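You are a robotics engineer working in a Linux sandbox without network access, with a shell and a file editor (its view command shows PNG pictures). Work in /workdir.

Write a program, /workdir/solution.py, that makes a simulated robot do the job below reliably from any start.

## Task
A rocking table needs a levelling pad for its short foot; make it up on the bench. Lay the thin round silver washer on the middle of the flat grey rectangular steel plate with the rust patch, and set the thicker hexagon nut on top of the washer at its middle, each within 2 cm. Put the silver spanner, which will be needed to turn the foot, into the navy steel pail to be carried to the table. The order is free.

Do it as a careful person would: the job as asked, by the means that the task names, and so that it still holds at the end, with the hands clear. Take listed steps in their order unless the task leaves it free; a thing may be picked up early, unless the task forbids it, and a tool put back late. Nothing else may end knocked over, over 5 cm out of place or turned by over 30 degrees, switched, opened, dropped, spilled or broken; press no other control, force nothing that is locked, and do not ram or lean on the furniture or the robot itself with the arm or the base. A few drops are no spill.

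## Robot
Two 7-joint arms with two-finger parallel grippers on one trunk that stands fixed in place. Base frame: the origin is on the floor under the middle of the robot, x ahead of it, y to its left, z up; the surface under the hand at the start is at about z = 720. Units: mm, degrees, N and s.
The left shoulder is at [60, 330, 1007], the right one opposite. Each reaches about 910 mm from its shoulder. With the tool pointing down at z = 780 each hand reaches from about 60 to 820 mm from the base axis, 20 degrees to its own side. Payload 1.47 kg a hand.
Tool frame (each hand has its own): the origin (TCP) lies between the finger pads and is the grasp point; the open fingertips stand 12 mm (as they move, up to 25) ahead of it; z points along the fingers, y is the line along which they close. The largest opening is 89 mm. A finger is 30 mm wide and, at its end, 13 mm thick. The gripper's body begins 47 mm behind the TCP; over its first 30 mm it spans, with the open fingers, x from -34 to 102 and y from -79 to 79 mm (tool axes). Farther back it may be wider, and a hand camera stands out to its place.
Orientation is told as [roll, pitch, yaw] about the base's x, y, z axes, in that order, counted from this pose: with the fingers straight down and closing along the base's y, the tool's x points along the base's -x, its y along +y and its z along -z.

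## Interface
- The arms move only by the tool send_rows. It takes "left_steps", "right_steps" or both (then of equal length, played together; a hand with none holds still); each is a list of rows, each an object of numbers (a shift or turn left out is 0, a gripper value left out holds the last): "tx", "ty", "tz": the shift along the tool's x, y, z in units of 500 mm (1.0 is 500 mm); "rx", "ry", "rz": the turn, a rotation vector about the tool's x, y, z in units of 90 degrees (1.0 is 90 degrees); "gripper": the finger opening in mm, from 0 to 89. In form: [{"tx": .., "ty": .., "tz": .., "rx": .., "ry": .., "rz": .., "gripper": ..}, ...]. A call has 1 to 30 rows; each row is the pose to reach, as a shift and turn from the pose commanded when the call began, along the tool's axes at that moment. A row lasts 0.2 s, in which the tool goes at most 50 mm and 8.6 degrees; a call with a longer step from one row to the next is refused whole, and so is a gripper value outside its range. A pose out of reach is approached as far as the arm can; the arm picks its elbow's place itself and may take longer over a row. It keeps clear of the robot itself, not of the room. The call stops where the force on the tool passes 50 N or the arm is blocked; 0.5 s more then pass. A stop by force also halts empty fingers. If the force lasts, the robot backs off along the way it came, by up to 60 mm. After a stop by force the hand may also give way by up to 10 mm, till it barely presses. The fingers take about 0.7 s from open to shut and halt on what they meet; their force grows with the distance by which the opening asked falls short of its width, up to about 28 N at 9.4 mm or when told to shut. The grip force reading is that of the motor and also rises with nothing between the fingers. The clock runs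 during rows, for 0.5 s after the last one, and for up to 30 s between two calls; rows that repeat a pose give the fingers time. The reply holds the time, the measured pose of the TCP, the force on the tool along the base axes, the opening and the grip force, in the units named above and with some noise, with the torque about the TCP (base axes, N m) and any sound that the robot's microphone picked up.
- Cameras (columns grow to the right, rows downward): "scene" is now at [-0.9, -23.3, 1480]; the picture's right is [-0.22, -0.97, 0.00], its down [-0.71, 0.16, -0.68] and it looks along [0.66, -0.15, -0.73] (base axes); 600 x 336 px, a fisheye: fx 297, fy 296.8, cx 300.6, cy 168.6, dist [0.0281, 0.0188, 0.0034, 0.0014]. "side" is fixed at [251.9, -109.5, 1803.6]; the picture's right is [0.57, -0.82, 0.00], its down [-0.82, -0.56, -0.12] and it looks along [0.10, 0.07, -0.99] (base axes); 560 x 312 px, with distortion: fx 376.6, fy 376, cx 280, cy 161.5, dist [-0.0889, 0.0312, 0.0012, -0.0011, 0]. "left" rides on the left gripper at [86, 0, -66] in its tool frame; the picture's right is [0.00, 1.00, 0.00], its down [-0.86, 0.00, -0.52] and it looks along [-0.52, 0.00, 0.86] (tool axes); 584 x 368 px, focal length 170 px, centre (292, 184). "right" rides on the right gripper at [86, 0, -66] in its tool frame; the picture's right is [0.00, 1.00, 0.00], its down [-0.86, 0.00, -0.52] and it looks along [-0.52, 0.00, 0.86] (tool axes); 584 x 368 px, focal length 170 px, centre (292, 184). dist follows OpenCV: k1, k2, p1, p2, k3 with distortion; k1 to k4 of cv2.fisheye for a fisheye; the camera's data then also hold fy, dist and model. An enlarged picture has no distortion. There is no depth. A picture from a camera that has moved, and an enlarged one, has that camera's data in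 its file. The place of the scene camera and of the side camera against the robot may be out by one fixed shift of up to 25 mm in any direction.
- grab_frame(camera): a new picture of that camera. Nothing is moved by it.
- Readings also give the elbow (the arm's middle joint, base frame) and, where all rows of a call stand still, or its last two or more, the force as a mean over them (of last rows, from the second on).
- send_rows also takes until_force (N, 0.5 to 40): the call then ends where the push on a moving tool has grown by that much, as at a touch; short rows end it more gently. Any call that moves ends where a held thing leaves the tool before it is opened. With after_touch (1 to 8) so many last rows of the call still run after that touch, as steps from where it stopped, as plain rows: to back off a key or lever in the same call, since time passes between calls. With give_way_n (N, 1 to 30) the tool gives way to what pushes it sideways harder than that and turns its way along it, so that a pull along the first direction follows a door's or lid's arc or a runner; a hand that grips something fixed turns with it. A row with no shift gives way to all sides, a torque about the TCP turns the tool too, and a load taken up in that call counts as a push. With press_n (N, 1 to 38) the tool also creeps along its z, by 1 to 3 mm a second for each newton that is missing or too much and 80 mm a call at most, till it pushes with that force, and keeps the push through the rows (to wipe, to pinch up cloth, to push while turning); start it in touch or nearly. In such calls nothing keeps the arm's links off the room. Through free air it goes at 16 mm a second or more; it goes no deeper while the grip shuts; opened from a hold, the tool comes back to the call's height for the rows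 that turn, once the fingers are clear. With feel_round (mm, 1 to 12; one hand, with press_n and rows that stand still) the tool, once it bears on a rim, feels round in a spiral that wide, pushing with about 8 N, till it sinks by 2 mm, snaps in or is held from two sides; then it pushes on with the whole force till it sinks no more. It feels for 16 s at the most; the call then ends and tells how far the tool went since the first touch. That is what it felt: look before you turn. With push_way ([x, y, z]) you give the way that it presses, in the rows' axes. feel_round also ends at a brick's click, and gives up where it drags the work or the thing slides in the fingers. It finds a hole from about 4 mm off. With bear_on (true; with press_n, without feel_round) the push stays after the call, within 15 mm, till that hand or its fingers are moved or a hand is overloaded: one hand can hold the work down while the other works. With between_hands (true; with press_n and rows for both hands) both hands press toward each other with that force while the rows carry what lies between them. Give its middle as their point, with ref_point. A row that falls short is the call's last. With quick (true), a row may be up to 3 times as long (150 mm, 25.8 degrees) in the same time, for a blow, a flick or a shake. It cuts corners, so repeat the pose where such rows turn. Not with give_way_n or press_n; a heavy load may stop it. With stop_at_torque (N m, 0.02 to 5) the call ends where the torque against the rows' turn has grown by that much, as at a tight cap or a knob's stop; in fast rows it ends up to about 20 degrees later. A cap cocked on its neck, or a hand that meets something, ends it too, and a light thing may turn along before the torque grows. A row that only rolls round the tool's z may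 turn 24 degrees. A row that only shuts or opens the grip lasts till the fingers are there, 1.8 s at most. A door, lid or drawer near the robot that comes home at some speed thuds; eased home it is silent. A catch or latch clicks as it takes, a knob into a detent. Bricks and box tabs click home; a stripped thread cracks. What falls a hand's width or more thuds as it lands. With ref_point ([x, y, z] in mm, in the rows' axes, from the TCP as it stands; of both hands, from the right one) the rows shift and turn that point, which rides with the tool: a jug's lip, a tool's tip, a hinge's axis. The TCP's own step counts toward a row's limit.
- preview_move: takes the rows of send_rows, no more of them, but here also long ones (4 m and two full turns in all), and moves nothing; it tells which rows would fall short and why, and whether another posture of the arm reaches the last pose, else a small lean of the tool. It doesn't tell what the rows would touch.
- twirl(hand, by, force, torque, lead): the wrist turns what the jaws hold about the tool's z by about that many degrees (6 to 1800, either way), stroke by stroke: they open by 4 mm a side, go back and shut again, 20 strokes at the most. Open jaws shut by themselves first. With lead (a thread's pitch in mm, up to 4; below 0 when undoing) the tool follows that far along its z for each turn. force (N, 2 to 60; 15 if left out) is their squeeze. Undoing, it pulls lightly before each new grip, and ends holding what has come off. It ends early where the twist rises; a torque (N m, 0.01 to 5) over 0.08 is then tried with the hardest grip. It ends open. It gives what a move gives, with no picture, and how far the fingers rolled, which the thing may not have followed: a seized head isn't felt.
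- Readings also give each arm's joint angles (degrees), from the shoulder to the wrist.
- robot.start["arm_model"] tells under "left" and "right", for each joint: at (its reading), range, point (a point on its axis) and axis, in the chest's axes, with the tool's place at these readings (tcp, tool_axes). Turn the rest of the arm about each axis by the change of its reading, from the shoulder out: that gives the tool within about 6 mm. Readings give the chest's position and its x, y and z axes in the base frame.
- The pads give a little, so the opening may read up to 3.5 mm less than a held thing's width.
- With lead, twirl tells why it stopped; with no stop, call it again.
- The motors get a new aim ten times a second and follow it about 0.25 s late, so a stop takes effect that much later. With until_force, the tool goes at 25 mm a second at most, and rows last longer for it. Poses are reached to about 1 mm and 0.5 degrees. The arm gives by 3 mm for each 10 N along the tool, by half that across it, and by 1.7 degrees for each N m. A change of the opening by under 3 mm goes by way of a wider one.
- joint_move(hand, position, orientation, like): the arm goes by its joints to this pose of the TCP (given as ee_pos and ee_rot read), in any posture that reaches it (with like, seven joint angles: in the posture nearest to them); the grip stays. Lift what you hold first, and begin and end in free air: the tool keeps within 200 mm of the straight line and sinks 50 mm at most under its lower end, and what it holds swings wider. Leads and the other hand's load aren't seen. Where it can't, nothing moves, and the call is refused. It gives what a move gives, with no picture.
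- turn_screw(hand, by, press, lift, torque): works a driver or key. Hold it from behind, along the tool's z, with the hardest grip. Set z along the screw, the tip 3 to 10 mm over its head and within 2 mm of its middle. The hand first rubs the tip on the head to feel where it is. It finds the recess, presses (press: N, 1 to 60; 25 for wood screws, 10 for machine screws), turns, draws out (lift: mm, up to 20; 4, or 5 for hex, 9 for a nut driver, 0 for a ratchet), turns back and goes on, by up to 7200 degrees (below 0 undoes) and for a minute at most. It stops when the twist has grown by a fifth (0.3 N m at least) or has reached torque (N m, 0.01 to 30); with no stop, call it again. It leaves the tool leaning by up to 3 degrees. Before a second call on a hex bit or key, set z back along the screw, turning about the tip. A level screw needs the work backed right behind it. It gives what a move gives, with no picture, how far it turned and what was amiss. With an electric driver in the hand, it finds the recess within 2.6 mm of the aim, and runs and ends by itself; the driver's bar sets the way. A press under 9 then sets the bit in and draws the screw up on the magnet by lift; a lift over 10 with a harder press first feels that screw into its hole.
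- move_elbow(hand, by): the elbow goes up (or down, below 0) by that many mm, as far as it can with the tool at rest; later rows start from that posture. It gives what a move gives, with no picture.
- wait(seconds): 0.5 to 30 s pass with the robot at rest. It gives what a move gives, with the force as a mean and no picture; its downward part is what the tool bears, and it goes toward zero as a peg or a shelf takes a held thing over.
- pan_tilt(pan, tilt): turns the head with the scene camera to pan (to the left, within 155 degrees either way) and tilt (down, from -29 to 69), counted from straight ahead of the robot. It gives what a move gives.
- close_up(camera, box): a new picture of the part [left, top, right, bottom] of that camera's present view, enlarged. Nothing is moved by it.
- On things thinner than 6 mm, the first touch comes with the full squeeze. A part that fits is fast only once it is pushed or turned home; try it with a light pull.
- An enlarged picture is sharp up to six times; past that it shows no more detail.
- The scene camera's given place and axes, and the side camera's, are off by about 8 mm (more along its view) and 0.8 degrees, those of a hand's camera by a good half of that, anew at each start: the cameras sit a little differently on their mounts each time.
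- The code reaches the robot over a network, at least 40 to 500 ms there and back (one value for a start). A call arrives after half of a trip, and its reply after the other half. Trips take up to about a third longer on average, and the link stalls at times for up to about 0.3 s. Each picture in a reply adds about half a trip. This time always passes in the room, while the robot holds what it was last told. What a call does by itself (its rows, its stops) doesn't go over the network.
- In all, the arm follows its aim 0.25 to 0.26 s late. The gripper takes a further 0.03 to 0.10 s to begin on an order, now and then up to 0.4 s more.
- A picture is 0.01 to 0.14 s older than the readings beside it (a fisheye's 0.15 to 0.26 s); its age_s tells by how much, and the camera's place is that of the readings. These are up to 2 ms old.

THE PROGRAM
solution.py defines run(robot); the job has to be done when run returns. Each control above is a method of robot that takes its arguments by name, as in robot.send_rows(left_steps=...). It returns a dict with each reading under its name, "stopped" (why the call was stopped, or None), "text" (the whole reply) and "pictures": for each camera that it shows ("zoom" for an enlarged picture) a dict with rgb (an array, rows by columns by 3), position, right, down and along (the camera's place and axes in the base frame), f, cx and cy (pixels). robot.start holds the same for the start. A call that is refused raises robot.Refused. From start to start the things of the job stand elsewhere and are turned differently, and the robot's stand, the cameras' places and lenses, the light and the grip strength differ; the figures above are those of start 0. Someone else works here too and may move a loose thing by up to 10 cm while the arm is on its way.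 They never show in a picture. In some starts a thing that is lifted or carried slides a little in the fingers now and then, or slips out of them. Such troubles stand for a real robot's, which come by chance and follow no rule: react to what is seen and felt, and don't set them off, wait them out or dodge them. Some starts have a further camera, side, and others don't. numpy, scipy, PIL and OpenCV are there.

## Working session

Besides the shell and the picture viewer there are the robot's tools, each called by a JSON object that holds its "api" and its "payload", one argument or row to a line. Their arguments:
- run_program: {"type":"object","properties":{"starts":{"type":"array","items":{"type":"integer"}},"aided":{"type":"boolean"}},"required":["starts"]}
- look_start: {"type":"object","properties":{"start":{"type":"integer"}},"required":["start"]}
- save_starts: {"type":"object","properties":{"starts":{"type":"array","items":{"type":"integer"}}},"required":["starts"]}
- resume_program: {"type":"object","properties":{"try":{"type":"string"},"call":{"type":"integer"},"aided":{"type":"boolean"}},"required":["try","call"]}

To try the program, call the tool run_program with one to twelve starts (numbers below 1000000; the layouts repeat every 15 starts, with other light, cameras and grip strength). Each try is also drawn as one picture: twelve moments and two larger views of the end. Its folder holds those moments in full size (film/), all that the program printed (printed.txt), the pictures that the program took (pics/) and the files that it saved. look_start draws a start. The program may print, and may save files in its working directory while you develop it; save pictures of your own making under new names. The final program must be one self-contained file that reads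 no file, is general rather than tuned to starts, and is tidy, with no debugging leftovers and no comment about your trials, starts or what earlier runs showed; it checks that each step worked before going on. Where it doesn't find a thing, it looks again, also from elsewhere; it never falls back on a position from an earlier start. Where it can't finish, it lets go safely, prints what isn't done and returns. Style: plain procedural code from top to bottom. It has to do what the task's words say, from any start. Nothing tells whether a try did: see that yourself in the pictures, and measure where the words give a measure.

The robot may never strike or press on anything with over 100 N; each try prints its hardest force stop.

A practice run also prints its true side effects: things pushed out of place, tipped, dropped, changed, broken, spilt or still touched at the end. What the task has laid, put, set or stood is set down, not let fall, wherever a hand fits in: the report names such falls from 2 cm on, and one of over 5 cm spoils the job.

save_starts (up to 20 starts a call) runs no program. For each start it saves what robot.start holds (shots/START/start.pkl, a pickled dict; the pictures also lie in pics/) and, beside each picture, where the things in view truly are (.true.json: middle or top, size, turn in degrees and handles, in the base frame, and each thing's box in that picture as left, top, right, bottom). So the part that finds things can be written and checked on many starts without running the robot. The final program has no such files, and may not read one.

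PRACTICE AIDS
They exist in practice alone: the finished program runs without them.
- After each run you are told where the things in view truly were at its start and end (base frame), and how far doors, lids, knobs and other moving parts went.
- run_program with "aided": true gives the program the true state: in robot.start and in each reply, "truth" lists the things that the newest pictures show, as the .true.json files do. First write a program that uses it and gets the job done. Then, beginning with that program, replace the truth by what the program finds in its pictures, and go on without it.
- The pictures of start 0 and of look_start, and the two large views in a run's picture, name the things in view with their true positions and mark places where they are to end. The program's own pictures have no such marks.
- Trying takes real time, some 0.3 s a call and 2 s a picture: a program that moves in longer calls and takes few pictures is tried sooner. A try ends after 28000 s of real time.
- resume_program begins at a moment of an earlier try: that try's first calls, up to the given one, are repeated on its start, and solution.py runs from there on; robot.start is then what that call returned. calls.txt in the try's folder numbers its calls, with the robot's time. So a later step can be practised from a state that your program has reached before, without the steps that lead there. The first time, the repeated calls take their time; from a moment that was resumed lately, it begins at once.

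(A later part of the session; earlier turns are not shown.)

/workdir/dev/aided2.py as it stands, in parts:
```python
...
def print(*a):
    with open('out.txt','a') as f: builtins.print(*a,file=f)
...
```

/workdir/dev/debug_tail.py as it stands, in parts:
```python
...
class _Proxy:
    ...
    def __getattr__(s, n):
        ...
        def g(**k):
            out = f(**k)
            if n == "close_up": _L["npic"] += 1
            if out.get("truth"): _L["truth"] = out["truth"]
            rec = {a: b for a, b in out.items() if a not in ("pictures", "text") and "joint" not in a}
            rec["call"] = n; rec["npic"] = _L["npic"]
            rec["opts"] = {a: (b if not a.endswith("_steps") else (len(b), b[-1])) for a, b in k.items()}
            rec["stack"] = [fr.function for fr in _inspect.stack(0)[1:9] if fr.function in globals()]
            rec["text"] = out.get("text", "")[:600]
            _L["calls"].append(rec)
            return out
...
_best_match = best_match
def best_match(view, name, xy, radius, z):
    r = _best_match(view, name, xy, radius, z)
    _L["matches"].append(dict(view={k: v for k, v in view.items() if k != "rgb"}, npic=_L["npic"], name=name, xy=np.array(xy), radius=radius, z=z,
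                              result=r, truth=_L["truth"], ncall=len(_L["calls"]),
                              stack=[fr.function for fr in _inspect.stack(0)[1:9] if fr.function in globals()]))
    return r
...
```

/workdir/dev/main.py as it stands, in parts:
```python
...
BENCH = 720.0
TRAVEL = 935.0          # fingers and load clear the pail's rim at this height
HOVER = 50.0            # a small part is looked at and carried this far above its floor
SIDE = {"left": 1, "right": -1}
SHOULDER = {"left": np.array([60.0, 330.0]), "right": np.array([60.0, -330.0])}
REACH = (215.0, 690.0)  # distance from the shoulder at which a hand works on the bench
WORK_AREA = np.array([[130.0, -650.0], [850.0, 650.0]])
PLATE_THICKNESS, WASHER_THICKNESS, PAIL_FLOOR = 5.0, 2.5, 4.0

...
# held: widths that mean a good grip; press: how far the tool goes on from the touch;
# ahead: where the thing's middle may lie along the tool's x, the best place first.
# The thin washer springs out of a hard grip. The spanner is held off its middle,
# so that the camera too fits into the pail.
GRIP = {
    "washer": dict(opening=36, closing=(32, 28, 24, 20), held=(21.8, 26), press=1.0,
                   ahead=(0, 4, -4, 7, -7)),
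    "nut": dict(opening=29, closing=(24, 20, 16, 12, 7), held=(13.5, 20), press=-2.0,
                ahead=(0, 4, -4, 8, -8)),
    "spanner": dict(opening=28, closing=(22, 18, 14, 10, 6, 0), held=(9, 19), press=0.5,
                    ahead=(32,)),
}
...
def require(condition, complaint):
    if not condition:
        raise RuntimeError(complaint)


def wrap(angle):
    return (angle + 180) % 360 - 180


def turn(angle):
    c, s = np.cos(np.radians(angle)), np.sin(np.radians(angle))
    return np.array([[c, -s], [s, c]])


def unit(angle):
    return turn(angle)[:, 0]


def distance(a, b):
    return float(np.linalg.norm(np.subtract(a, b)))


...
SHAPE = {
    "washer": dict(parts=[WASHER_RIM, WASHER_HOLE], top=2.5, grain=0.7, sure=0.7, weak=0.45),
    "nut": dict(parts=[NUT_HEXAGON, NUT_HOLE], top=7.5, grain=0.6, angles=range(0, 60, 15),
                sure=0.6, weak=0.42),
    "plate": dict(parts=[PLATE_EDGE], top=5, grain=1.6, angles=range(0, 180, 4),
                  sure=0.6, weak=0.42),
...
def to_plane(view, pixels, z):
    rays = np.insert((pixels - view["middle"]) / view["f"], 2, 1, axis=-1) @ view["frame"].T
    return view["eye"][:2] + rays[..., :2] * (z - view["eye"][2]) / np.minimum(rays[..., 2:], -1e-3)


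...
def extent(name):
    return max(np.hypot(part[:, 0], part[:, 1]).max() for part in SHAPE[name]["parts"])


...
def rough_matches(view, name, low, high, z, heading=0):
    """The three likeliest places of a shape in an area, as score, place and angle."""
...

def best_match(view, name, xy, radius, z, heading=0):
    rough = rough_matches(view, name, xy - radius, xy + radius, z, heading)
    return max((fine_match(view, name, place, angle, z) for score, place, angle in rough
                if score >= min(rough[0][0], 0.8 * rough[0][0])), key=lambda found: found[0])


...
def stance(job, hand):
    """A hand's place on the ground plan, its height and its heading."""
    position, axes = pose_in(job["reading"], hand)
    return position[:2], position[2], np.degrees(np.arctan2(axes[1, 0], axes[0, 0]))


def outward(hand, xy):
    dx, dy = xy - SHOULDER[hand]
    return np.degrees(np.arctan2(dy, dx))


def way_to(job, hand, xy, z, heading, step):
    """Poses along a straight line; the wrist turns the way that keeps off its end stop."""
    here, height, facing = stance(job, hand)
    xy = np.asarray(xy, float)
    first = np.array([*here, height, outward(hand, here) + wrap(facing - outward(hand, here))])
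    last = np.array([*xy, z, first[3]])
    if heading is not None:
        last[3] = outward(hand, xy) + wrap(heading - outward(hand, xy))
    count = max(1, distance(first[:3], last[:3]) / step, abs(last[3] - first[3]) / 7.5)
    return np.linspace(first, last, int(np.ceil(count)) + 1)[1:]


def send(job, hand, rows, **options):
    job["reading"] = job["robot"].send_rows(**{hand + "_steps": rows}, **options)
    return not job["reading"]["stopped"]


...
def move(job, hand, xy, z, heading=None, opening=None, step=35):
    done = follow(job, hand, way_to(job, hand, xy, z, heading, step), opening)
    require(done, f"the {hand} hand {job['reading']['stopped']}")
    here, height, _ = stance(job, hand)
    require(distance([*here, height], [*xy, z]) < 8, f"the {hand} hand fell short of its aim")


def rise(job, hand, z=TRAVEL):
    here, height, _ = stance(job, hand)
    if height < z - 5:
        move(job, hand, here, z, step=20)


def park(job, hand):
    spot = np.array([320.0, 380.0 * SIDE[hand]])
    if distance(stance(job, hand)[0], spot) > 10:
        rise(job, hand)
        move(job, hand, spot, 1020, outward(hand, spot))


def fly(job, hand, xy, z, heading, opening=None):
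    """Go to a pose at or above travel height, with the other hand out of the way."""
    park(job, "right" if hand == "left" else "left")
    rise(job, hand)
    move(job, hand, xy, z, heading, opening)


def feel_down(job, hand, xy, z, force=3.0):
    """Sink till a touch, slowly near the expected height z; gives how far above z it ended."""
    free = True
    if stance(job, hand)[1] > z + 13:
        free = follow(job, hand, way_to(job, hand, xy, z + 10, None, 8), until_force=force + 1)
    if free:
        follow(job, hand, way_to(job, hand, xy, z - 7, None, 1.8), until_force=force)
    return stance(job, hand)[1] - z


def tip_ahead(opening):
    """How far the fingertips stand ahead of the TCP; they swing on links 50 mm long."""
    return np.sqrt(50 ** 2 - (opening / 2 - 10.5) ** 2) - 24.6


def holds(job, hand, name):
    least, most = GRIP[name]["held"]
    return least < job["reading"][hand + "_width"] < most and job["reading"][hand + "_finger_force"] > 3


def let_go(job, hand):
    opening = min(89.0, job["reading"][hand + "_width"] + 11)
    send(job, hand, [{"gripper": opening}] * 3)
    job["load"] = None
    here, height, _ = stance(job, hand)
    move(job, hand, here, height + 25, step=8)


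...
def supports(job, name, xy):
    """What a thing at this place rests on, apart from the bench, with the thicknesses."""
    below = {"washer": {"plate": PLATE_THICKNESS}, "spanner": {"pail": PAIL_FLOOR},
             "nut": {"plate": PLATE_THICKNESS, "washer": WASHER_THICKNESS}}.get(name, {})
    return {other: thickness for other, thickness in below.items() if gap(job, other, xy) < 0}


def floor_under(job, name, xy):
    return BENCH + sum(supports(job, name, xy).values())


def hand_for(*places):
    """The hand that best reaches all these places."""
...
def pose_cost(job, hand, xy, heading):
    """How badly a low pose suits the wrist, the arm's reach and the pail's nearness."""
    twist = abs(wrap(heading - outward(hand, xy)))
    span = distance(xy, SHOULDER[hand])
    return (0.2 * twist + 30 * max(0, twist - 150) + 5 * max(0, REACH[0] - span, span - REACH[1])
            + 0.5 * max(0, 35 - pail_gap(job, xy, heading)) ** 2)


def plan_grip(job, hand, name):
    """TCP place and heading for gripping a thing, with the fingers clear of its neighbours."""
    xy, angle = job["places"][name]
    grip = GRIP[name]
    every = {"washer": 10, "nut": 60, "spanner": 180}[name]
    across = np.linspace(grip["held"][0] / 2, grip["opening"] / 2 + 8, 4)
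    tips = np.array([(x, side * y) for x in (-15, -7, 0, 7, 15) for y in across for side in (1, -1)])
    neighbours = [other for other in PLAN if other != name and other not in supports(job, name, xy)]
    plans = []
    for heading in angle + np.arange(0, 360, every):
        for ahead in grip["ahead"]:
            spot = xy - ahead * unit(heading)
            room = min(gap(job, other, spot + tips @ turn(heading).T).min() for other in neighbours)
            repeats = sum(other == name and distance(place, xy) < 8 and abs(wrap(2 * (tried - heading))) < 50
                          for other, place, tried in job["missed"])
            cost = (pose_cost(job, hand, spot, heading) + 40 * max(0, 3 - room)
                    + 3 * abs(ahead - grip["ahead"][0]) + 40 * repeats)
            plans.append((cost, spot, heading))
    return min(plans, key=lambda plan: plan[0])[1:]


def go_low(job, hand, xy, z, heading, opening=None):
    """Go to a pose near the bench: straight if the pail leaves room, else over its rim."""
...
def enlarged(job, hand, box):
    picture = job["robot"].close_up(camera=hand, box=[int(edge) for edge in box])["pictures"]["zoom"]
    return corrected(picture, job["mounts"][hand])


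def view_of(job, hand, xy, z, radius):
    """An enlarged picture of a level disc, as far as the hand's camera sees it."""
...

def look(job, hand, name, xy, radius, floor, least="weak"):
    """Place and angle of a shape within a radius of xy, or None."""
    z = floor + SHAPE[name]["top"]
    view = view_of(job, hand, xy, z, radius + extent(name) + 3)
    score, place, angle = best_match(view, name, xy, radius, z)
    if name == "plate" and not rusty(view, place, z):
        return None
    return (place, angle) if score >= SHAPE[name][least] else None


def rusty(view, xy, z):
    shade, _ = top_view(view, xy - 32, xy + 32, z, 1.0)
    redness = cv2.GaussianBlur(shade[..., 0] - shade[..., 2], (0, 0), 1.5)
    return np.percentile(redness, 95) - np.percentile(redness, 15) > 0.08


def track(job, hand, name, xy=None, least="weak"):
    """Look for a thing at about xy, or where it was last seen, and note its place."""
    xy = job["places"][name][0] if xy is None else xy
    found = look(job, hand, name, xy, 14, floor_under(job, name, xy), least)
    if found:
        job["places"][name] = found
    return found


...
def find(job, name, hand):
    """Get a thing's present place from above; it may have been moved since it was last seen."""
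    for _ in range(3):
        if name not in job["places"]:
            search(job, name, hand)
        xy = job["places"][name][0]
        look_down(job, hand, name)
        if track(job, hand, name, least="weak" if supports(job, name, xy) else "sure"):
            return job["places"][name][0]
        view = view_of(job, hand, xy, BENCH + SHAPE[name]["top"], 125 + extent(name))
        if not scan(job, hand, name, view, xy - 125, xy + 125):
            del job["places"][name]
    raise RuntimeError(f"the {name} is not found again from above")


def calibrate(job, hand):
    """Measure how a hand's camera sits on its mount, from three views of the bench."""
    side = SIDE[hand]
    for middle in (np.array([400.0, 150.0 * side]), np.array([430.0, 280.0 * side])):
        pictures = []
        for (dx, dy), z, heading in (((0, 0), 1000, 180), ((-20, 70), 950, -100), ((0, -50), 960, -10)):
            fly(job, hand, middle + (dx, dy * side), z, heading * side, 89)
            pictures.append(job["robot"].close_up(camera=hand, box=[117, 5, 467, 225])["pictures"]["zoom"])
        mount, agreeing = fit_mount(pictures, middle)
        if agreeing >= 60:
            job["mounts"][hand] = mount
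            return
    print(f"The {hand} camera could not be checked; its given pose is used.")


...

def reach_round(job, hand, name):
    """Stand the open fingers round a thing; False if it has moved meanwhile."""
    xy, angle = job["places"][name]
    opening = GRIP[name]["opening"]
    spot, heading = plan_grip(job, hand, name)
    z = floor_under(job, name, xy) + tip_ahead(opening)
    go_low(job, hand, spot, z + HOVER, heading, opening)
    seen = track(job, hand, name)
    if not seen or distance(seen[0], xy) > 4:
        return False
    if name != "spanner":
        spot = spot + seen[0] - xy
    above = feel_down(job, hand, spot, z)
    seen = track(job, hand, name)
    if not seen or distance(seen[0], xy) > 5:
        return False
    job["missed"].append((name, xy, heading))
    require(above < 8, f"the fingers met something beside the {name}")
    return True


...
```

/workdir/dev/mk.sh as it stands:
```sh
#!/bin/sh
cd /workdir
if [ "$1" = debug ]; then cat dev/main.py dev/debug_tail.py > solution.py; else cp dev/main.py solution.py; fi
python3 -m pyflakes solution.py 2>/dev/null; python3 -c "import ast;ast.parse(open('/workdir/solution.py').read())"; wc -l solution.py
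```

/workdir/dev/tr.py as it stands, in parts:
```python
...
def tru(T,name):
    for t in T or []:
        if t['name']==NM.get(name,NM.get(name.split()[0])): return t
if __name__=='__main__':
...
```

View /workdir/view/a.png

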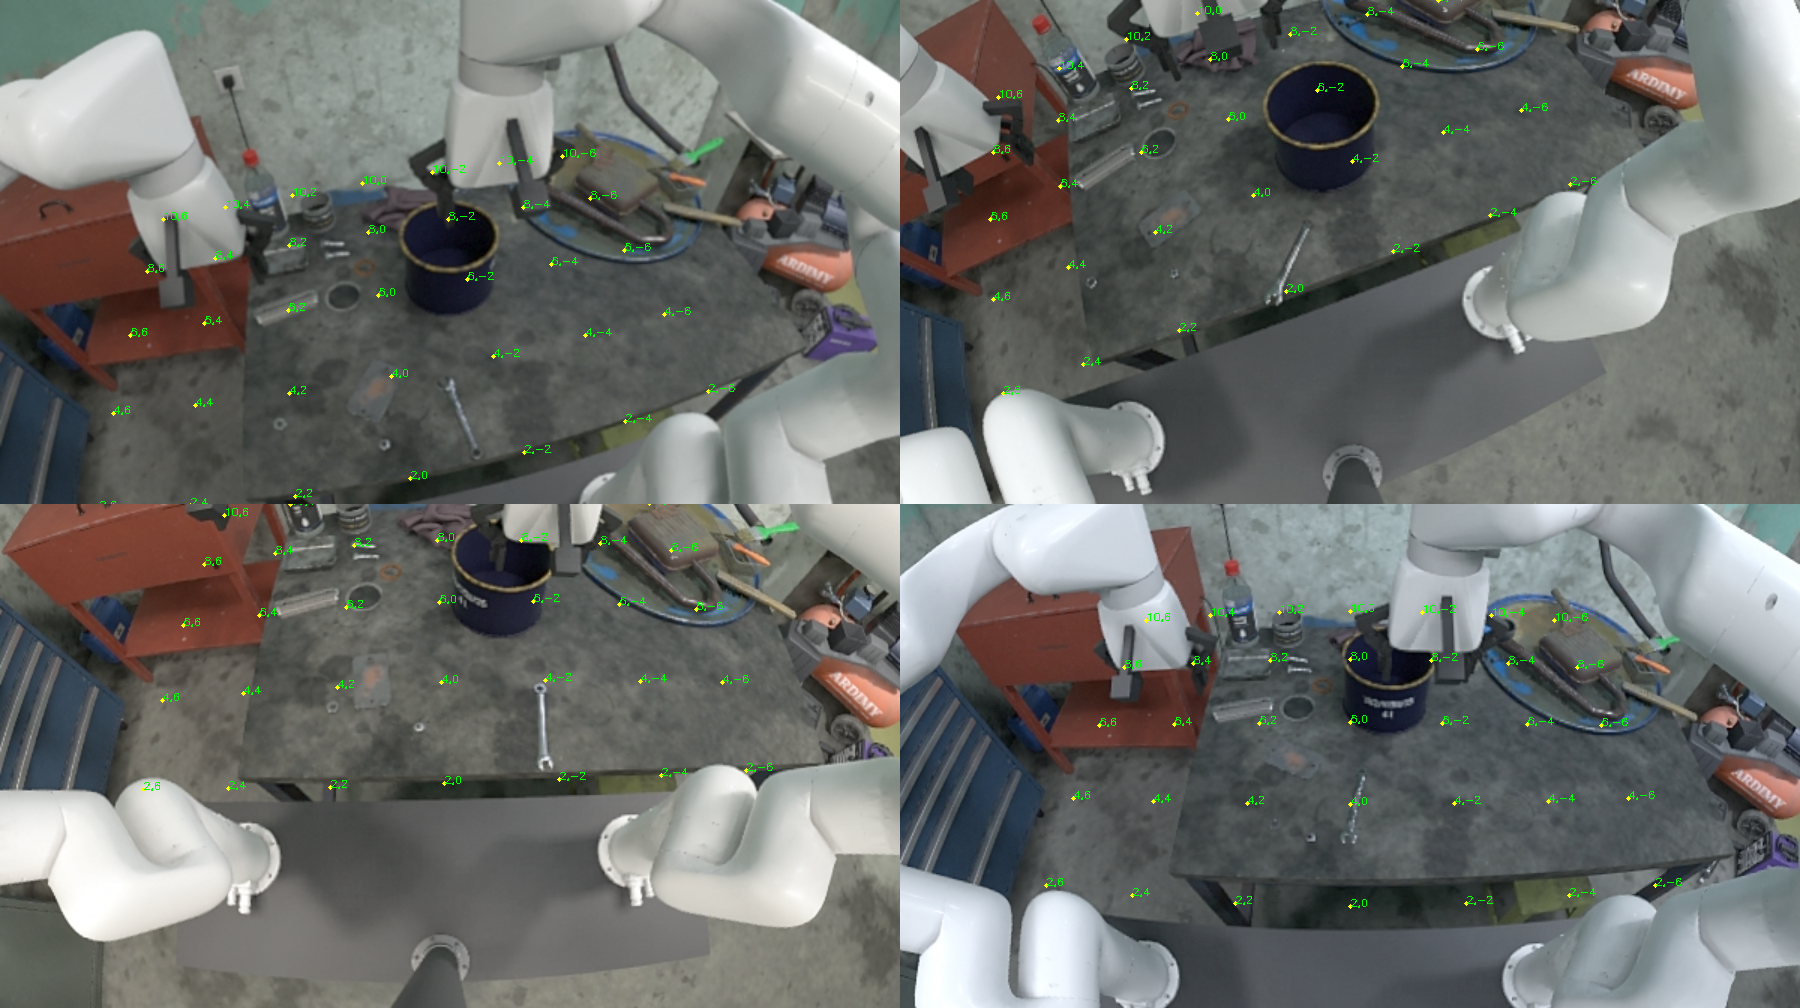

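```bash
cd /workdir && python3 - <<'EOF'
s=open('dev/main.py').read()
def rep(a,b,n=1):
    global s
    assert s.count(a)==n,(a,s.count(a))
    s=s.replace(a,b)
def between(a,b,new):
    global s
    i=s.index(a);j=s.index(b,i) if b else len(s)
    s=s[:i]+new+s[j:]

rep('''TRAVEL = 935.0          # fingers and load clear the pail's rim at this height
''','''TRAVEL = 935.0          # the fingers clear the pail's rim at this height
HIGH = 1015.0           # here even a dangling spanner clears it
''')
rep('''REACH = (215.0, 690.0)  # distance from the shoulder at which a hand works on the bench
WORK_AREA = np.array([[130.0, -650.0], [850.0, 650.0]])
''','''PARKING = {"left": np.array([320.0, 380.0]), "right": np.array([320.0, -380.0])}
PLAIN_POSTURE = [0, -20, 0, 110, 0, 90, 0]
REACH = (215.0, 690.0)  # distance from the shoulder at which a hand works on the bench
WORK_AREA = np.array([[130.0, -600.0], [820.0, 500.0]])
''')
rep('''# ahead: where the thing's middle may lie along the tool's x, the best place first.
# The thin washer springs out of a hard grip. The spanner is held off its middle,
# so that the camera too fits into the pail.
''','''# every: the step between headings that suit the thing;
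# ahead: where the thing's middle may lie along the tool's x, the best place first.
# The thin washer needs a light grip. The spanner is held off its middle, so that the
# camera too fits into the pail, and on the ring's side, where its shaft does not taper.
''')
rep('''                   ahead=(0, 4, -4, 7, -7)),''','''                   every=10, ahead=(0, 4, -4, 7, -7)),''')
rep('''                ahead=(0, 4, -4, 8, -8)),''','''                every=60, ahead=(0, 4, -4, 8, -8)),''')
rep('''                    ahead=(32,)),''','''                    every=360, ahead=(30,)),''')
rep('''    every = {"washer": 10, "nut": 60, "spanner": 180}[name]
''','')
rep('np.arange(0, 360, every)','np.arange(0, 360, grip["every"])')

between('def way_to(','def send(','''def way_to(job, hand, xy, z, heading, step):
    """Poses along a straight line; the wrist turns the way that keeps off its end stop."""
    here, height, facing = stance(job, hand)
    xy = np.asarray(xy, float)
    wrist = outward(hand, here) + SIDE[hand] * job["reading"][hand + "_joint angles"][6]
    first = np.array([*here, height, wrist + wrap(facing - wrist)])
    last = np.array([*xy, z, first[3]])
    if heading is not None:
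        last[3] += wrap(heading - facing)
        if abs(last[3] - outward(hand, xy)) > 185:
            last[3] = outward(hand, xy) + wrap(heading - outward(hand, xy))
    count = max(1, distance(first[:3], last[:3]) / step, abs(last[3] - first[3]) / 7.5)
    return np.linspace(first, last, int(np.ceil(count)) + 1)[1:]


''')
between('def park(','def feel_down(','''def park(job, hand):
    if distance(stance(job, hand)[0], PARKING[hand]) > 10:
        rise(job, hand)
        move(job, hand, PARKING[hand], HIGH, outward(hand, PARKING[hand]))


def fly(job, hand, xy, z, heading, opening=None):
    """Go to a pose at or above travel height, with the other hand out of the way."""
    park(job, "right" if hand == "left" else "left")
    rise(job, hand)
    move(job, hand, xy, z, heading, opening)


''')

between('def look(job','def rusty(','''def look(job, hand, name, xy, radius, floor, least="weak", heading=0):
    """Place and angle of a shape within a radius of xy, or None."""
    z = floor + SHAPE[name]["top"]
    view = view_of(job, hand, xy, z, radius + extent(name) + 3)
    score, place, angle = best_match(view, name, xy, radius, z, heading)
    if name == "plate" and not rusty(view, place, z):
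        return None
    return (place, angle) if score >= SHAPE[name][least] else None


''')
between('def track(','def calibrate(','''def track(job, hand, name, xy, least="weak"):
    """Look for a thing at about xy and note its place."""
    found = look(job, hand, name, xy, 14, floor_under(job, name, xy), least)
    if found:
        job["places"][name] = found
    return found


def seen_from_above(job, hand, name, xy, z):
    """Bring a hand's camera over xy; True if the thing is plainly there."""
    heading = outward(hand, xy)
    span = np.clip(distance(xy, SHOULDER[hand]) - 45, *REACH)
    x, y = SHOULDER[hand] + span * unit(heading)
    fly(job, hand, (np.clip(x, 230, 670), y), z, heading, 36)
    return bool(track(job, hand, name, xy, "weak" if supports(job, name, xy) else "sure"))


def likely_places(job, hand, name, view, low, high):
    """Where something in a wide view still resembles the thing at a closer look."""
    z = BENCH + SHAPE[name]["top"]
    corners = to_plane(view, np.array([(0, 0), (0, 1), (1, 0), (1, 1)]) * view["rgb"].shape[1::-1], z)
    low = np.max([low, corners.min(axis=0), WORK_AREA[0]], axis=0)
    high = np.min([high, corners.max(axis=0), WORK_AREA[1]], axis=0)
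    if (high <= low).any():
        return []
    looks = [look(job, hand, name, xy, 14, floor_under(job, name, xy))
             for score, xy, _ in rough_matches(view, name, low, high, z) if score > 0.25]
    return [found[0] for found in looks if found]


def search(job, name, hand):
    """Search the whole bench for a thing, from one lookout after another."""
    other = "right" if hand == "left" else "left"
    boxes = [(0, 0, 584, 368)] + [(left, top, left + 222, top + 140)
                                  for top in (0, 95) for left in (181, 40, 322)]
    dismissed = []
    for x, y, heading in ((480, 130, 0), (340, 300, -130), (620, 250, 20), (330, 0, 0)):
        for searcher in (hand, other):
            for box in boxes:
                fly(job, searcher, (x, y * SIDE[searcher]), 1050, heading * SIDE[searcher], 89)
                for xy in likely_places(job, searcher, name, enlarged(job, searcher, box), *WORK_AREA):
                    if any(distance(xy, old) < 15 for old in dismissed):
                        continue
                    if seen_from_above(job, hand_for(xy), name, xy, HIGH):
                        return
                    dismissed.append(xy)
    raise LookupError(f"the {name} is nowhere to be seen")


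def find(job, name, hand):
    """Get a thing's present place from above; it may have been moved since it was last seen."""
    z = HIGH if name == "pail" else TRAVEL
    for _ in range(3):
        if name not in job["places"]:
            search(job, name, hand)
        xy = job["places"].pop(name)[0]
        if seen_from_above(job, hand, name, xy, z):
            return job["places"][name][0]
        view = view_of(job, hand, xy, BENCH + SHAPE[name]["top"], 125 + extent(name))
        for nearby in likely_places(job, hand, name, view, xy - 125, xy + 125):
            if seen_from_above(job, hand, name, nearby, z):
                return job["places"][name][0]
    raise RuntimeError(f"the {name} is not found again from above")


''')

between('def reach_round(',None,'''def between_fingers(job, hand, name, ahead, floor):
    """How far ahead of the TCP a thing's middle lies, or None if it is not seen there."""
    here, _, heading = stance(job, hand)
    seen = look(job, hand, "held " + name, here + ahead * unit(heading), 12, floor, heading=heading)
    if not seen:
        return None
    ahead, aside = (seen[0] - here) @ turn(heading)
    return ahead if abs(aside) < 6 else None


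def reach_round(job, hand, name):
    """Stand the open fingers round a thing and tell how far ahead it lies; None if it has moved."""
    xy = job["places"][name][0]
    opening, floor = GRIP[name]["opening"], floor_under(job, name, xy)
    spot, heading = plan_grip(job, hand, name)
    z = floor + tip_ahead(opening)
    go_low(job, hand, spot, z + HOVER, heading, opening)
    job["missed"].append((name, xy, heading))
    seen = track(job, hand, name, xy)
    if not seen or distance(seen[0], xy) > 4:
        return None
    above = feel_down(job, hand, spot + seen[0] - xy, z)
    planned = (xy - spot) @ unit(heading)
    ahead = between_fingers(job, hand, name, planned, floor)
    if ahead is None or abs(ahead - planned) > 6:
        return None
    require(above < 8, f"the fingers met something beside the {name}")
    return ahead


def pick(job, name, base):
    """Grip a thing with the hand that also reaches its base, and lift it a little."""
    for _ in range(4):
        hand = hand_for(job["places"][name][0], job["places"][base][0])
        xy = find(job, name, hand)
        if hand == hand_for(xy, job["places"][base][0]):
            ahead = reach_round(job, hand, name)
            if ahead is not None:
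                break
    else:
        raise RuntimeError(f"the {name} does not stay between the fingers")
    grip = GRIP[name]
    press = grip["press"] - supports(job, name, xy).get("washer", 0)
    openings = [grip["opening"]] * 2 + list(grip["closing"]) + [grip["closing"][-1]] * 3
    send(job, hand, [{"tz": press / 500, "gripper": opening} for opening in openings])
    here, height, heading = stance(job, hand)
    job["load"] = dict(name=name, hand=hand, ahead=ahead, origin=(here, height, heading),
                       hang=height - floor_under(job, name, xy))
    require(holds(job, hand, name), f"the fingers did not get hold of the {name}")
    move(job, hand, here, height + HOVER, step=12)
    require(holds(job, hand, name), f"the {name} slipped out on lifting")
    job["missed"].pop()
    return hand


def measure_load(job):
    """How far ahead of the TCP the held thing's middle is now; it may have slid."""
    load = job["load"]
    hand, name = load["hand"], load["name"]
    require(holds(job, hand, name), f"the {name} slipped out")
    ahead = between_fingers(job, hand, name, load["ahead"], stance(job, hand)[1] - load["hang"])
    if ahead is not None:
        load["ahead"] = ahead
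    return load["ahead"]


def check_base(job, hand, base):
    """The exact place of what the load is to go onto or into."""
    xy = job["places"][base][0]
    seen = track(job, hand, base, xy)
    require(seen and distance(seen[0], xy) < 8, f"the {base} is no longer in its place")
    return seen[0]


def stack(job, name, base):
    """Set the washer on the plate, or the nut on the washer."""
    hand = pick(job, name, base)
    xy, facing = job["places"][base][0], stance(job, hand)[2]
    z = floor_under(job, name, xy) + job["load"]["hang"]
    heading = min(facing + np.arange(0, 360, 10),
                  key=lambda way: pose_cost(job, hand, xy - 10 * unit(way), way)
                  + 0.3 * abs(wrap(way - facing)))
    go_low(job, hand, xy - 15 * unit(heading), z + HOVER - 5, heading)
    xy = check_base(job, hand, base)
    spot = xy - measure_load(job) * unit(heading)
    move(job, hand, spot, z + 12, heading, step=15)
    above = feel_down(job, hand, spot, z, force=2.5)
    require(holds(job, hand, name), f"the {name} slipped out")
    require(above < 7, f"something is in the way on the {base}")
    job["places"][name] = (xy, 0.0)
    let_go(job, hand)


def stow_spanner(job):
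    """Lay the spanner flat on the pail's floor, with the hand inside the pail."""
    hand = pick(job, "spanner", "pail")
    xy = job["places"]["pail"][0]
    heading, z = outward(hand, xy), BENCH + PAIL_FLOOR + job["load"]["hang"]
    spot = xy - measure_load(job) * unit(heading)
    rise(job, hand, HIGH)
    move(job, hand, spot, HIGH, heading)
    for _ in range(3):
        move(job, hand, spot, TRAVEL, heading, step=20)
        xy, ahead = check_base(job, hand, "pail"), measure_load(job)
        require(22 < ahead < 41, "the spanner has slid too far for the hand to fit into the pail")
        spot = xy - ahead * unit(heading)
        move(job, hand, spot, TRAVEL - 15, heading)
        above = feel_down(job, hand, spot, z)
        if 4 < above < 35 and holds(job, hand, "spanner"):
            above = feel_down(job, hand, spot, z, force=7)
        require(holds(job, hand, "spanner"), "the spanner slipped out")
        if above < 12:
            job["places"]["spanner"] = (xy, heading)
            let_go(job, hand)
            return
    raise RuntimeError("the spanner does not go down into the pail")


# ---------------------------------------------------------------- after a mishap

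def put_back(job):
    """Set down what is still held where it came from, or note where it was lost."""
    load = job["load"]
    hand, name = load["hand"], load["name"]
    xy, z, heading = load["origin"]
    here, _, facing = stance(job, hand)
    if not holds(job, hand, name):
        job["places"][name] = (here + load["ahead"] * unit(facing), facing)
    else:
        clear = HIGH if name == "spanner" else TRAVEL
        rise(job, hand, clear)
        move(job, hand, xy, clear, heading)
        move(job, hand, xy, z + HOVER, heading, step=20)
        feel_down(job, hand, xy, z)
    let_go(job, hand)


def back_off(job):
    if job["load"]:
        put_back(job)
    for hand in SIDE:
        park(job, hand)


def untangle(job):
    """Bring arms that no longer follow their rows back to a plain posture, by their joints."""
    for hand in SIDE:
        if stance(job, hand)[1] > TRAVEL - 10:
            job["reading"] = job["robot"].joint_move(
                hand=hand, position=[*PARKING[hand], HIGH], orientation=[0, 0, 180], like=PLAIN_POSTURE)
    back_off(job)


def get_clear(job):
    """End with both hands empty and parked."""
    for remedy in (back_off, back_off, untangle):
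        try:
            return remedy(job)
        except (RuntimeError, job["robot"].Refused) as trouble:
            print(f"While getting clear: {trouble}.")


# ---------------------------------------------------------------- checking

def locate(job, name, hand):
    if name not in job["places"]:
        search(job, name, hand)
    return job["places"][name][0]


def spanner_to_stow(job):
    """"spanner" unless it is seen to lie in the pail."""
    hand = hand_for(locate(job, "pail", "right"))
    pail = find(job, "pail", hand)
    inside = look(job, hand, "spanner", pail, 30, BENCH + PAIL_FLOOR)
    if not inside:
        return "spanner"
    job["places"]["spanner"] = inside
    return None


def part_to_stack(job):
    """The part of the pad that is not yet in its place, or None."""
    hand = hand_for(locate(job, "plate", "left"))
    middle = find(job, "plate", hand)
    top = BENCH + PLATE_THICKNESS
    nut = look(job, hand, "nut hole", middle, 22, top + WASHER_THICKNESS)
    washer = look(job, hand, "washer rim" if nut else "washer", middle, 16, top)
    for name, seen in (("washer", washer), ("nut", nut)):
        if seen:
            job["places"][name] = seen
    if not washer or distance(washer[0], middle) > (15 if nut else 7):
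        return "washer"
    if not nut or distance(nut[0], washer[0]) > 5:
        return "nut"
    print(f"The washer is {distance(washer[0], middle):.0f} mm off the plate's middle, "
          f"the nut {distance(nut[0], washer[0]):.0f} mm off the washer's.")
    return None


# ---------------------------------------------------------------- the job

def put_in_place(job, name):
    if name == "spanner":
        locate(job, "spanner", "right")
        stow_spanner(job)
    else:
        locate(job, "washer", "left")
        locate(job, "nut", "left")
        stack(job, name, "plate" if name == "washer" else "washer")


def work(job, misplaced, tries):
    """Look what is out of place and move it, till a look shows that all is right."""
    for tries_left in range(tries, -1, -1):
        try:
            name = misplaced(job)
            if name is None:
                return True
            if tries_left:
                put_in_place(job, name)
        except (RuntimeError, LookupError, job["robot"].Refused) as trouble:
            print(f"At {job['reading']['time']:.0f} s: {trouble}.")
            get_clear(job)
            if isinstance(trouble, LookupError):
                break
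    return False


def run(robot):
    job = dict(robot=robot, reading=robot.start, places={}, load=None, missed=[],
               mounts={hand: np.zeros(6) for hand in SIDE})
    for hand in SIDE:
        try:
            calibrate(job, hand)
        except (RuntimeError, robot.Refused) as trouble:
            print(f"The {hand} camera's given pose is used: {trouble}.")
            get_clear(job)
    stowed = work(job, spanner_to_stow, 8)
    stacked = work(job, part_to_stack, 12)
    get_clear(job)
    print("The spanner is in the pail." if stowed else "Not done: the spanner is not in the pail.")
    print("The pad is made up." if stacked else "Not done: washer and nut are not stacked on the plate.")
''')
rep('''    print(f"The {hand} camera could not be checked; its given pose is used.")''','''    raise RuntimeError("its views of the bench do not agree")''')
rep('''    """"spanner" unless it is seen to lie in the pail."""''','''    """The spanner, unless it is seen to lie in the pail; then None."""''')
rep('''        xy = job["places"].pop(name)[0]
        if seen_from_above(job, hand, name, xy, z):
            return job["places"][name][0]
        view''','''        xy = job["places"][name][0]
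        if seen_from_above(job, hand, name, xy, z):
            return job["places"][name][0]
        view''')
rep('''                return job["places"][name][0]
    raise RuntimeError(f"the {name} is not found again from above")''','''                return job["places"][name][0]
        del job["places"][name]
    raise RuntimeError(f"the {name} is not found again from above")''')
open('dev/main.py','w').write(s)
t=open('dev/debug_tail.py').read()
t=t.replace('def best_match(view, name, xy, radius, z):\n    r = _best_match(view, name, xy, radius, z)','def best_match(view, name, xy, radius, z, heading=0):\n    r = _best_match(view, name, xy, radius, z, heading)').replace(' and "joint" not in a','')
open('dev/debug_tail.py','w').write(t)
EOF
sed -i "s/return t$/return t/; s/NM.get(name,NM.get(name.split()\[0\]))/NM.get(name.replace('held ',''))/" dev/tr.py; dev/mk.sh debug
```

```text
880 solution.py
```

{"api": "run_program", "payload": {
  "starts": [1,2,4,6,8,10,11,14],
  "aided": true
}}

```text
start 1: the program ran to its end; ended at 252 s after 170 calls; force stops 0; side effects: none; picture: runs/013_start1/film.png
truly, at the start (base frame, mm): washer middle [399.0, 180.0, 721.0], turned -7.0 degrees; steel hanger plate middle [475.0, 127.0, 722.0], turned -118.0 degrees; nut middle [339.0, -17.0, 724.0], turned 22.0 degrees; spanner middle [385.0, -204.0, 724.0], turned -79.0 degrees; navy steel pail middle [659.0, -185.0, 795.0], turned -72.0 degrees
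truly, at the end (base frame, mm): washer middle [475.0, 128.0, 726.0], turned -7.0 degrees; steel hanger plate middle [475.0, 127.0, 722.0], turned -118.0 degrees; nut middle [475.0, 127.0, 732.0], turned 23.0 degrees; spanner middle [660.0, -183.0, 728.0], turned 14.0 degrees; navy steel pail middle [659.0, -185.0, 795.0], turned -72.0 degrees
The washer is 1 mm off the plate's middle, the nut 1 mm off the washer's.
The spanner is in the pail.
The pad is made up.

start 2: the program ran to its end; ended at 267 s after 163 calls; force stops 0; side effects: none; picture: runs/013_start2/film.png
truly, at the start (base frame, mm): washer middle [401.0, 227.0, 721.0], turned 73.0 degrees; steel hanger plate middle [479.0, 123.0, 722.0], turned 176.0 degrees; nut middle [368.0, 63.0, 724.0], turned 15.0 degrees; spanner middle [328.0, -261.0, 724.0], turned -11.0 degrees; navy steel pail middle [433.0, -81.0, 795.0], turned -165.0 degrees; chrome heat shield middle [625.0, 235.0, 728.0], turned -76.0 degrees
truly, at the end (base frame, mm): washer middle [478.0, 123.0, 726.0], turned 74.0 degrees; steel hanger plate middle [479.0, 123.0, 722.0], turned 176.0 degrees; nut middle [479.0, 128.0, 732.0], turned 15.0 degrees; spanner middle [432.0, -80.0, 728.0], turned 35.0 degrees; navy steel pail middle [433.0, -81.0, 795.0], turned -165.0 degrees; chrome heat shield middle [625.0, 235.0, 728.0], turned -76.0 degrees
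At 104 s: the right hand stopped in row 9 (right hand): the held thing left the tool; the commanded pose is now the measured one.
The washer is 1 mm off the plate's middle, the nut 5 mm off the washer's.
The spanner is in the pail.
The pad is made up.

start 4: the program ran to its end; ended at 226 s after 124 calls; force stops 0; side effects: none; picture: runs/013_start4/film.png
truly, at the start (base frame, mm): washer middle [435.0, 169.0, 721.0], turned 175.0 degrees; steel hanger plate middle [539.0, 84.0, 722.0], turned 21.0 degrees; nut middle [336.0, 71.0, 724.0], turned 77.0 degrees; spanner middle [384.0, -310.0, 724.0], turned -99.0 degrees; navy steel pail middle [545.0, -163.0, 795.0], turned 80.0 degrees
truly, at the end (base frame, mm): washer middle [537.0, 82.0, 726.0], turned 175.0 degrees; steel hanger plate middle [539.0, 84.0, 722.0], turned 21.0 degrees; nut middle [537.0, 82.0, 732.0], turned 78.0 degrees; spanner middle [545.0, -162.0, 728.0], turned 20.0 degrees; navy steel pail middle [545.0, -163.0, 795.0], turned 80.0 degrees
The washer is 2 mm off the plate's middle, the nut 0 mm off the washer's.
The spanner is in the pail.
The pad is made up.

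start 6: the program ran to its end; ended at 217 s after 137 calls; force stops 0; side effects: none; picture: runs/013_start6/film.png
truly, at the start (base frame, mm): washer middle [356.0, 198.0, 721.0], turned 72.0 degrees; steel hanger plate middle [410.0, 126.0, 722.0], turned 6.0 degrees; nut middle [306.0, 32.0, 724.0], turned 53.0 degrees; spanner middle [305.0, -196.0, 724.0], turned 178.0 degrees; navy steel pail middle [602.0, -133.0, 795.0], turned -145.0 degrees
truly, at the end (base frame, mm): washer middle [411.0, 127.0, 726.0], turned 64.0 degrees; steel hanger plate middle [410.0, 126.0, 722.0], turned 6.0 degrees; nut middle [411.0, 127.0, 732.0], turned 53.0 degrees; spanner middle [601.0, -132.0, 728.0], turned 21.0 degrees; navy steel pail middle [602.0, -133.0, 795.0], turned -145.0 degrees; chrome heat shield middle [625.0, 285.0, 728.0], turned -76.0 degrees
The washer is 1 mm off the plate's middle, the nut 1 mm off the washer's.
The spanner is in the pail.
The pad is made up.

start 8: the program ran to its end; ended at 211 s after 156 calls; force stops 0; side effects: none; picture: runs/013_start8/film.png
truly, at the start (base frame, mm): washer middle [397.0, 240.0, 721.0], turned -24.0 degrees; steel hanger plate middle [471.0, 35.0, 722.0], turned 50.0 degrees; nut middle [258.0, 90.0, 724.0], turned 105.0 degrees; spanner middle [296.0, -140.0, 724.0], turned 150.0 degrees; navy steel pail middle [644.0, -184.0, 795.0], turned -84.0 degrees
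truly, at the end (base frame, mm): washer middle [471.0, 35.0, 726.0], turned -25.0 degrees; steel hanger plate middle [471.0, 35.0, 722.0], turned 50.0 degrees; nut middle [472.0, 32.0, 732.0], turned 105.0 degrees; spanner middle [643.0, -182.0, 728.0], turned 15.0 degrees; navy steel pail middle [644.0, -184.0, 795.0], turned -84.0 degrees; chrome heat shield middle [625.0, 235.0, 728.0], turned -76.0 degrees
The washer is 1 mm off the plate's middle, the nut 2 mm off the washer's.
The spanner is in the pail.
The pad is made up.

start 10: the program ran to its end; ended at 216 s after 155 calls; force stops 0; side effects: none; picture: runs/013_start10/film.png
truly, at the start (base frame, mm): washer middle [425.0, 214.0, 721.0], turned -136.0 degrees; steel hanger plate middle [559.0, 117.0, 722.0], turned 74.0 degrees; nut middle [390.0, 188.0, 724.0], turned 35.0 degrees; spanner middle [327.0, -167.0, 724.0], turned 157.0 degrees; navy steel pail middle [680.0, -208.0, 795.0], turned -101.0 degrees
truly, at the end (base frame, mm): washer middle [559.0, 116.0, 726.0], turned -136.0 degrees; steel hanger plate middle [559.0, 117.0, 722.0], turned 74.0 degrees; nut middle [561.0, 115.0, 732.0], turned 36.0 degrees; spanner middle [680.0, -208.0, 728.0], turned 12.0 degrees; navy steel pail middle [680.0, -208.0, 795.0], turned -101.0 degrees
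The washer is 1 mm off the plate's middle, the nut 2 mm off the washer's.
The spanner is in the pail.
The pad is made up.

start 11: the program ran to its end; ended at 240 s after 136 calls; force stops 0; side effects: none; picture: runs/013_start11/film.png
truly, at the start (base frame, mm): washer middle [264.0, 133.0, 721.0], turned 104.0 degrees; steel hanger plate middle [418.0, 63.0, 722.0], turned -36.0 degrees; nut middle [225.0, 6.0, 724.0], turned 102.0 degrees; spanner middle [276.0, -291.0, 724.0], turned 93.0 degrees; navy steel pail middle [473.0, -181.0, 795.0], turned 83.0 degrees
truly, at the end (base frame, mm): washer middle [418.0, 62.0, 726.0], turned 103.0 degrees; steel hanger plate middle [418.0, 63.0, 722.0], turned -36.0 degrees; nut middle [419.0, 61.0, 732.0], turned 102.0 degrees; spanner middle [474.0, -180.0, 728.0], turned 20.0 degrees; navy steel pail middle [473.0, -181.0, 795.0], turned 83.0 degrees; chrome heat shield middle [625.0, 235.0, 728.0], turned -76.0 degrees
The washer is 1 mm off the plate's middle, the nut 1 mm off the washer's.
The spanner is in the pail.
The pad is made up.

start 14: the program ran to its end; ended at 182 s after 124 calls; force stops 0; side effects: none; picture: runs/013_start14/film.png
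truly, at the start (base frame, mm): washer middle [324.0, 125.0, 721.0], turned -83.0 degrees; steel hanger plate middle [468.0, 63.0, 722.0], turned 85.0 degrees; nut middle [271.0, 47.0, 724.0], turned -64.0 degrees; spanner middle [291.0, -168.0, 724.0], turned 137.0 degrees; navy steel pail middle [521.0, -148.0, 795.0], turned -43.0 degrees
truly, at the end (base frame, mm): washer middle [470.0, 62.0, 726.0], turned -83.0 degrees; steel hanger plate middle [468.0, 63.0, 722.0], turned 85.0 degrees; nut middle [468.0, 60.0, 732.0], turned -34.0 degrees; spanner middle [520.0, -146.0, 728.0], turned 22.0 degrees; navy steel pail middle [521.0, -148.0, 795.0], turned -43.0 degrees; chrome heat shield middle [625.0, 235.0, 728.0], turned -76.0 degrees
The washer is 2 mm off the plate's middle, the nut 2 mm off the washer's.
The spanner is in the pail.
The pad is made up.
```

```bash
cd /workdir && python3 dev/tr.py runs/013_start2 70 135 | cut -c1-190; echo ...; python3 dev/tr.py runs/013_start2 238 262 | cut -c1-190
```

```text
43 72.7 r [ 481 -130 1051] [   0    0 -180] w 88.6 f 0.1 F [0 0 0] move<fly<search 
44 72.7 pic 055 locate<put_in_place<work 
45 72.7 pic 056 look<likely_places<search  [spanner 0.74 @[ 327.7 -260.3] 349 true [ 328. -261.  724.] -11]
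46 72.7 pic 058 look<likely_places<search  [spanner 0.27 @[ 212. -188.] 89 true [ 328. -261.  724.] -11]
47 72.7 pic 059 look<likely_places<search  [spanner 0.31 @[208.1 -25.5] 84 true [ 328. -261.  724.] -11]
48 82.7 r [ 284 -274 1013] [   0    0 -166] w 35.9 f 0.0 F [ 1  0 -1] move<fly<seen_from_above 
49 82.7 pic 062 look<track<seen_from_above  [spanner 0.85 @[ 328.3 -262.1] 349 true [ 328. -261.  724.] -11]
50 85.2 r [ 282 -271  937] [   0    0 -166] w 35.9 f 0.1 F [0 0 0] move<fly<seen_from_above 
51 85.2 pic 064 look<track<seen_from_above  [spanner 0.84 @[ 327.9 -261.7] 349 true [ 328. -261.  724.] -11]
52 89.3 r [ 300 -256  793] [  0   0 169] w 28.0 f 0.0 F [ 0  0 -1] move<go_low<reach_round 
53 89.3 pic 067 look<track<reach_round  [spanner 0.78 @[ 326.  -261.3] 349 true [ 328. -261.  724.] -11]
54 92.5 r [ 297 -256  756] [  0   0 169] w 28.0 f 0.1 F [ 0 -1  0] feel_down<reach_round<pick 
55 95.3 r [ 296 -254  745] [  0   0 169] w 28.0 f 0.0 F [0 0 0] feel_down<reach_round<pick stopped in row 10 (right hand): the force on the tool changed by as mu
56 95.3 pic 071 look<between_fingers<reach_round  [held spanner 0.83 @[ 327.8 -261.4] -11 true [ 328. -261.  724.] -11]
57 99.3 r [ 296 -255  746] [  0   0 169] w 13.3 f 21.1 F [0 0 1] stow_spanner<put_in_place<work 
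58 101.1 r [ 295 -255  794] [  0   0 169] w 13.3 f 21.3 F [ 0  0 -1] move<pick<stow_spanner 
59 101.1 pic 075 look<between_fingers<measure_load  [held spanner 0.70 @[ 327.  -260.2] -11 true [ 327. -260.  773.] -10]
60 104.1 r [ 296 -257  920] [  0   0 169] w 0.1 f 19.1 F [ 0 -1 -1] move<rise<stow_spanner stopped in row 9 (right hand): the held thing left the tool; the comma
61 105.7 r [ 296 -257  919] [  0   0 169] w 10.7 f 0.1 F [0 0 0] put_back<back_off<get_clear 
62 107.3 r [ 295 -257  944] [  0   0 169] w 10.7 f 0.2 F [0 0 0] move<let_go<put_back 
63 109.1 r [ 319 -379 1013] [  0   0 169] w 10.7 f 0.1 F [0 0 0] move<park<back_off 
64 111.7 r [ 398 -106 1016] [   0    0 -146] w 36.0 f 0.1 F [0 0 1] move<fly<seen_from_above 
65 111.7 pic 082 look<track<seen_from_above  [pail 0.83 @[432.6 -81.4] 0 true [433. -81. 795.] -165]
66 111.7 pic 083 look<spanner_to_stow<work  [spanner 0.06 @[ 418.2 -115.6] 157 true [ 330. -260.  724.] -9]
67 115.4 r [ 284 -275  934] [   0    0 -166] w 36.0 f 0.0 F [1 0 0] move<fly<seen_from_above 
68 115.4 pic 086 look<track<seen_from_above  [spanner 0.84 @[ 329.9 -259.9] 351 true [ 330. -260.  724.] -9]
69 118.4 r [ 298 -256  797] [  0   0 171] w 28.2 f 0.0 F [0 0 1] move<go_low<reach_round 
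70 118.4 pic 088 look<track<reach_round  [spanner 0.80 @[ 328.  -259.8] 351 true [ 330. -260.  724.] -9]
71 121.8 r [ 300 -254  754] [  0   0 171] w 28.2 f 0.1 F [ 0 -1  0] feel_down<reach_round<pick 
72 124.2 r [ 299 -255  745] [  0   0 171] w 28.2 f 0.0 F [0 0 0] feel_down<reach_round<pick stopped in row 8 (right hand): the force on the tool changed by as muc
73 124.2 pic 092 look<between_fingers<reach_round  [held spanner 0.82 @[ 329.6 -260.2] -9 true [ 330. -260.  724.] -9]
74 128.8 r [ 300 -256  745] [  0   0 171] w 13.1 f 24.2 F [-1  0  4] stow_spanner<put_in_place<work 
75 130.7 r [ 299 -256  793] [  0   0 171] w 13.1 f 23.6 F [0 0 0] move<pick<stow_spanner 
76 130.7 pic 096 look<between_fingers<measure_load  [held spanner 0.73 @[ 328.7 -259.8] -9 true [ 329. -260.  771.] -9]
77 134.5 r [ 300 -254 1017] [  0   0 171] w 13.1 f 23.5 F [ 0  0 -1] move<rise<stow_spanner 
...
146 238.8 l [369  69 747] [   0    0 -105] w 16.0 f 23.6 F [1 0 0] stack<put_in_place<work 
147 240.6 l [370  69 798] [   0    0 -105] w 16.0 f 23.9 F [0 0 0] move<pick<stack 
148 242.8 l [368  69 932] [   0    0 -105] w 16.0 f 23.4 F [0 0 0] move<rise<fly 
149 244.5 l [475 110 937] [   0    0 -105] w 16.0 f 24.0 F [0 0 0] move<fly<go_low 
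150 246.5 l [475 110 798] [   0    0 -105] w 16.0 f 24.0 F [0 0 0] move<go_low<stack 
151 246.5 pic 182 look<track<check_base  [washer 0.92 @[478.3 123.4] 0 true [478. 124. 726.] 74]
152 246.5 pic 183 look<between_fingers<measure_load  [held nut 0.58 @[472.5  98.3] 75 true [474. 103. 778.] 15]
153 248.8 l [481 133 769] [   0    0 -105] w 16.0 f 24.4 F [-1  0  1] move<stack<put_in_place 
154 249.8 l [482 136 765] [   0    0 -105] w 16.0 f 23.6 F [0 0 0] feel_down<stack<put_in_place 
155 252.4 l [481 135 753] [   0    0 -105] w 16.0 f 24.6 F [-1  0  0] feel_down<stack<put_in_place stopped in row 9 (left hand): the force on the tool changed by as much
156 254.0 l [481 135 753] [   0    0 -105] w 26.5 f 0.0 F [0 0 0] stack<put_in_place<work 
157 255.6 l [481 135 778] [   0    0 -105] w 26.5 f 0.0 F [1 0 0] move<let_go<stack 
158 258.1 l [482 135 936] [   0    0 -105] w 26.5 f 0.1 F [-1  0  0] move<rise<fly 
159 261.7 l [438 142 933] [  0   0 154] w 35.6 f 0.1 F [ 0 -1  0] move<fly<seen_from_above 
160 261.7 pic 192 look<track<seen_from_above  [plate 0.95 @[478.5 122.5] 176 true [479. 123. 722.] 176]
161 261.7 pic 193 look<part_to_stack<work  [nut hole 0.92 @[478.9 128.2] 0 true [479. 128. 732.] 15]
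162 261.7 pic 194 look<part_to_stack<work  [washer rim 0.66 @[477.9 123.3] 0 true [478. 123. 726.] 74]
```

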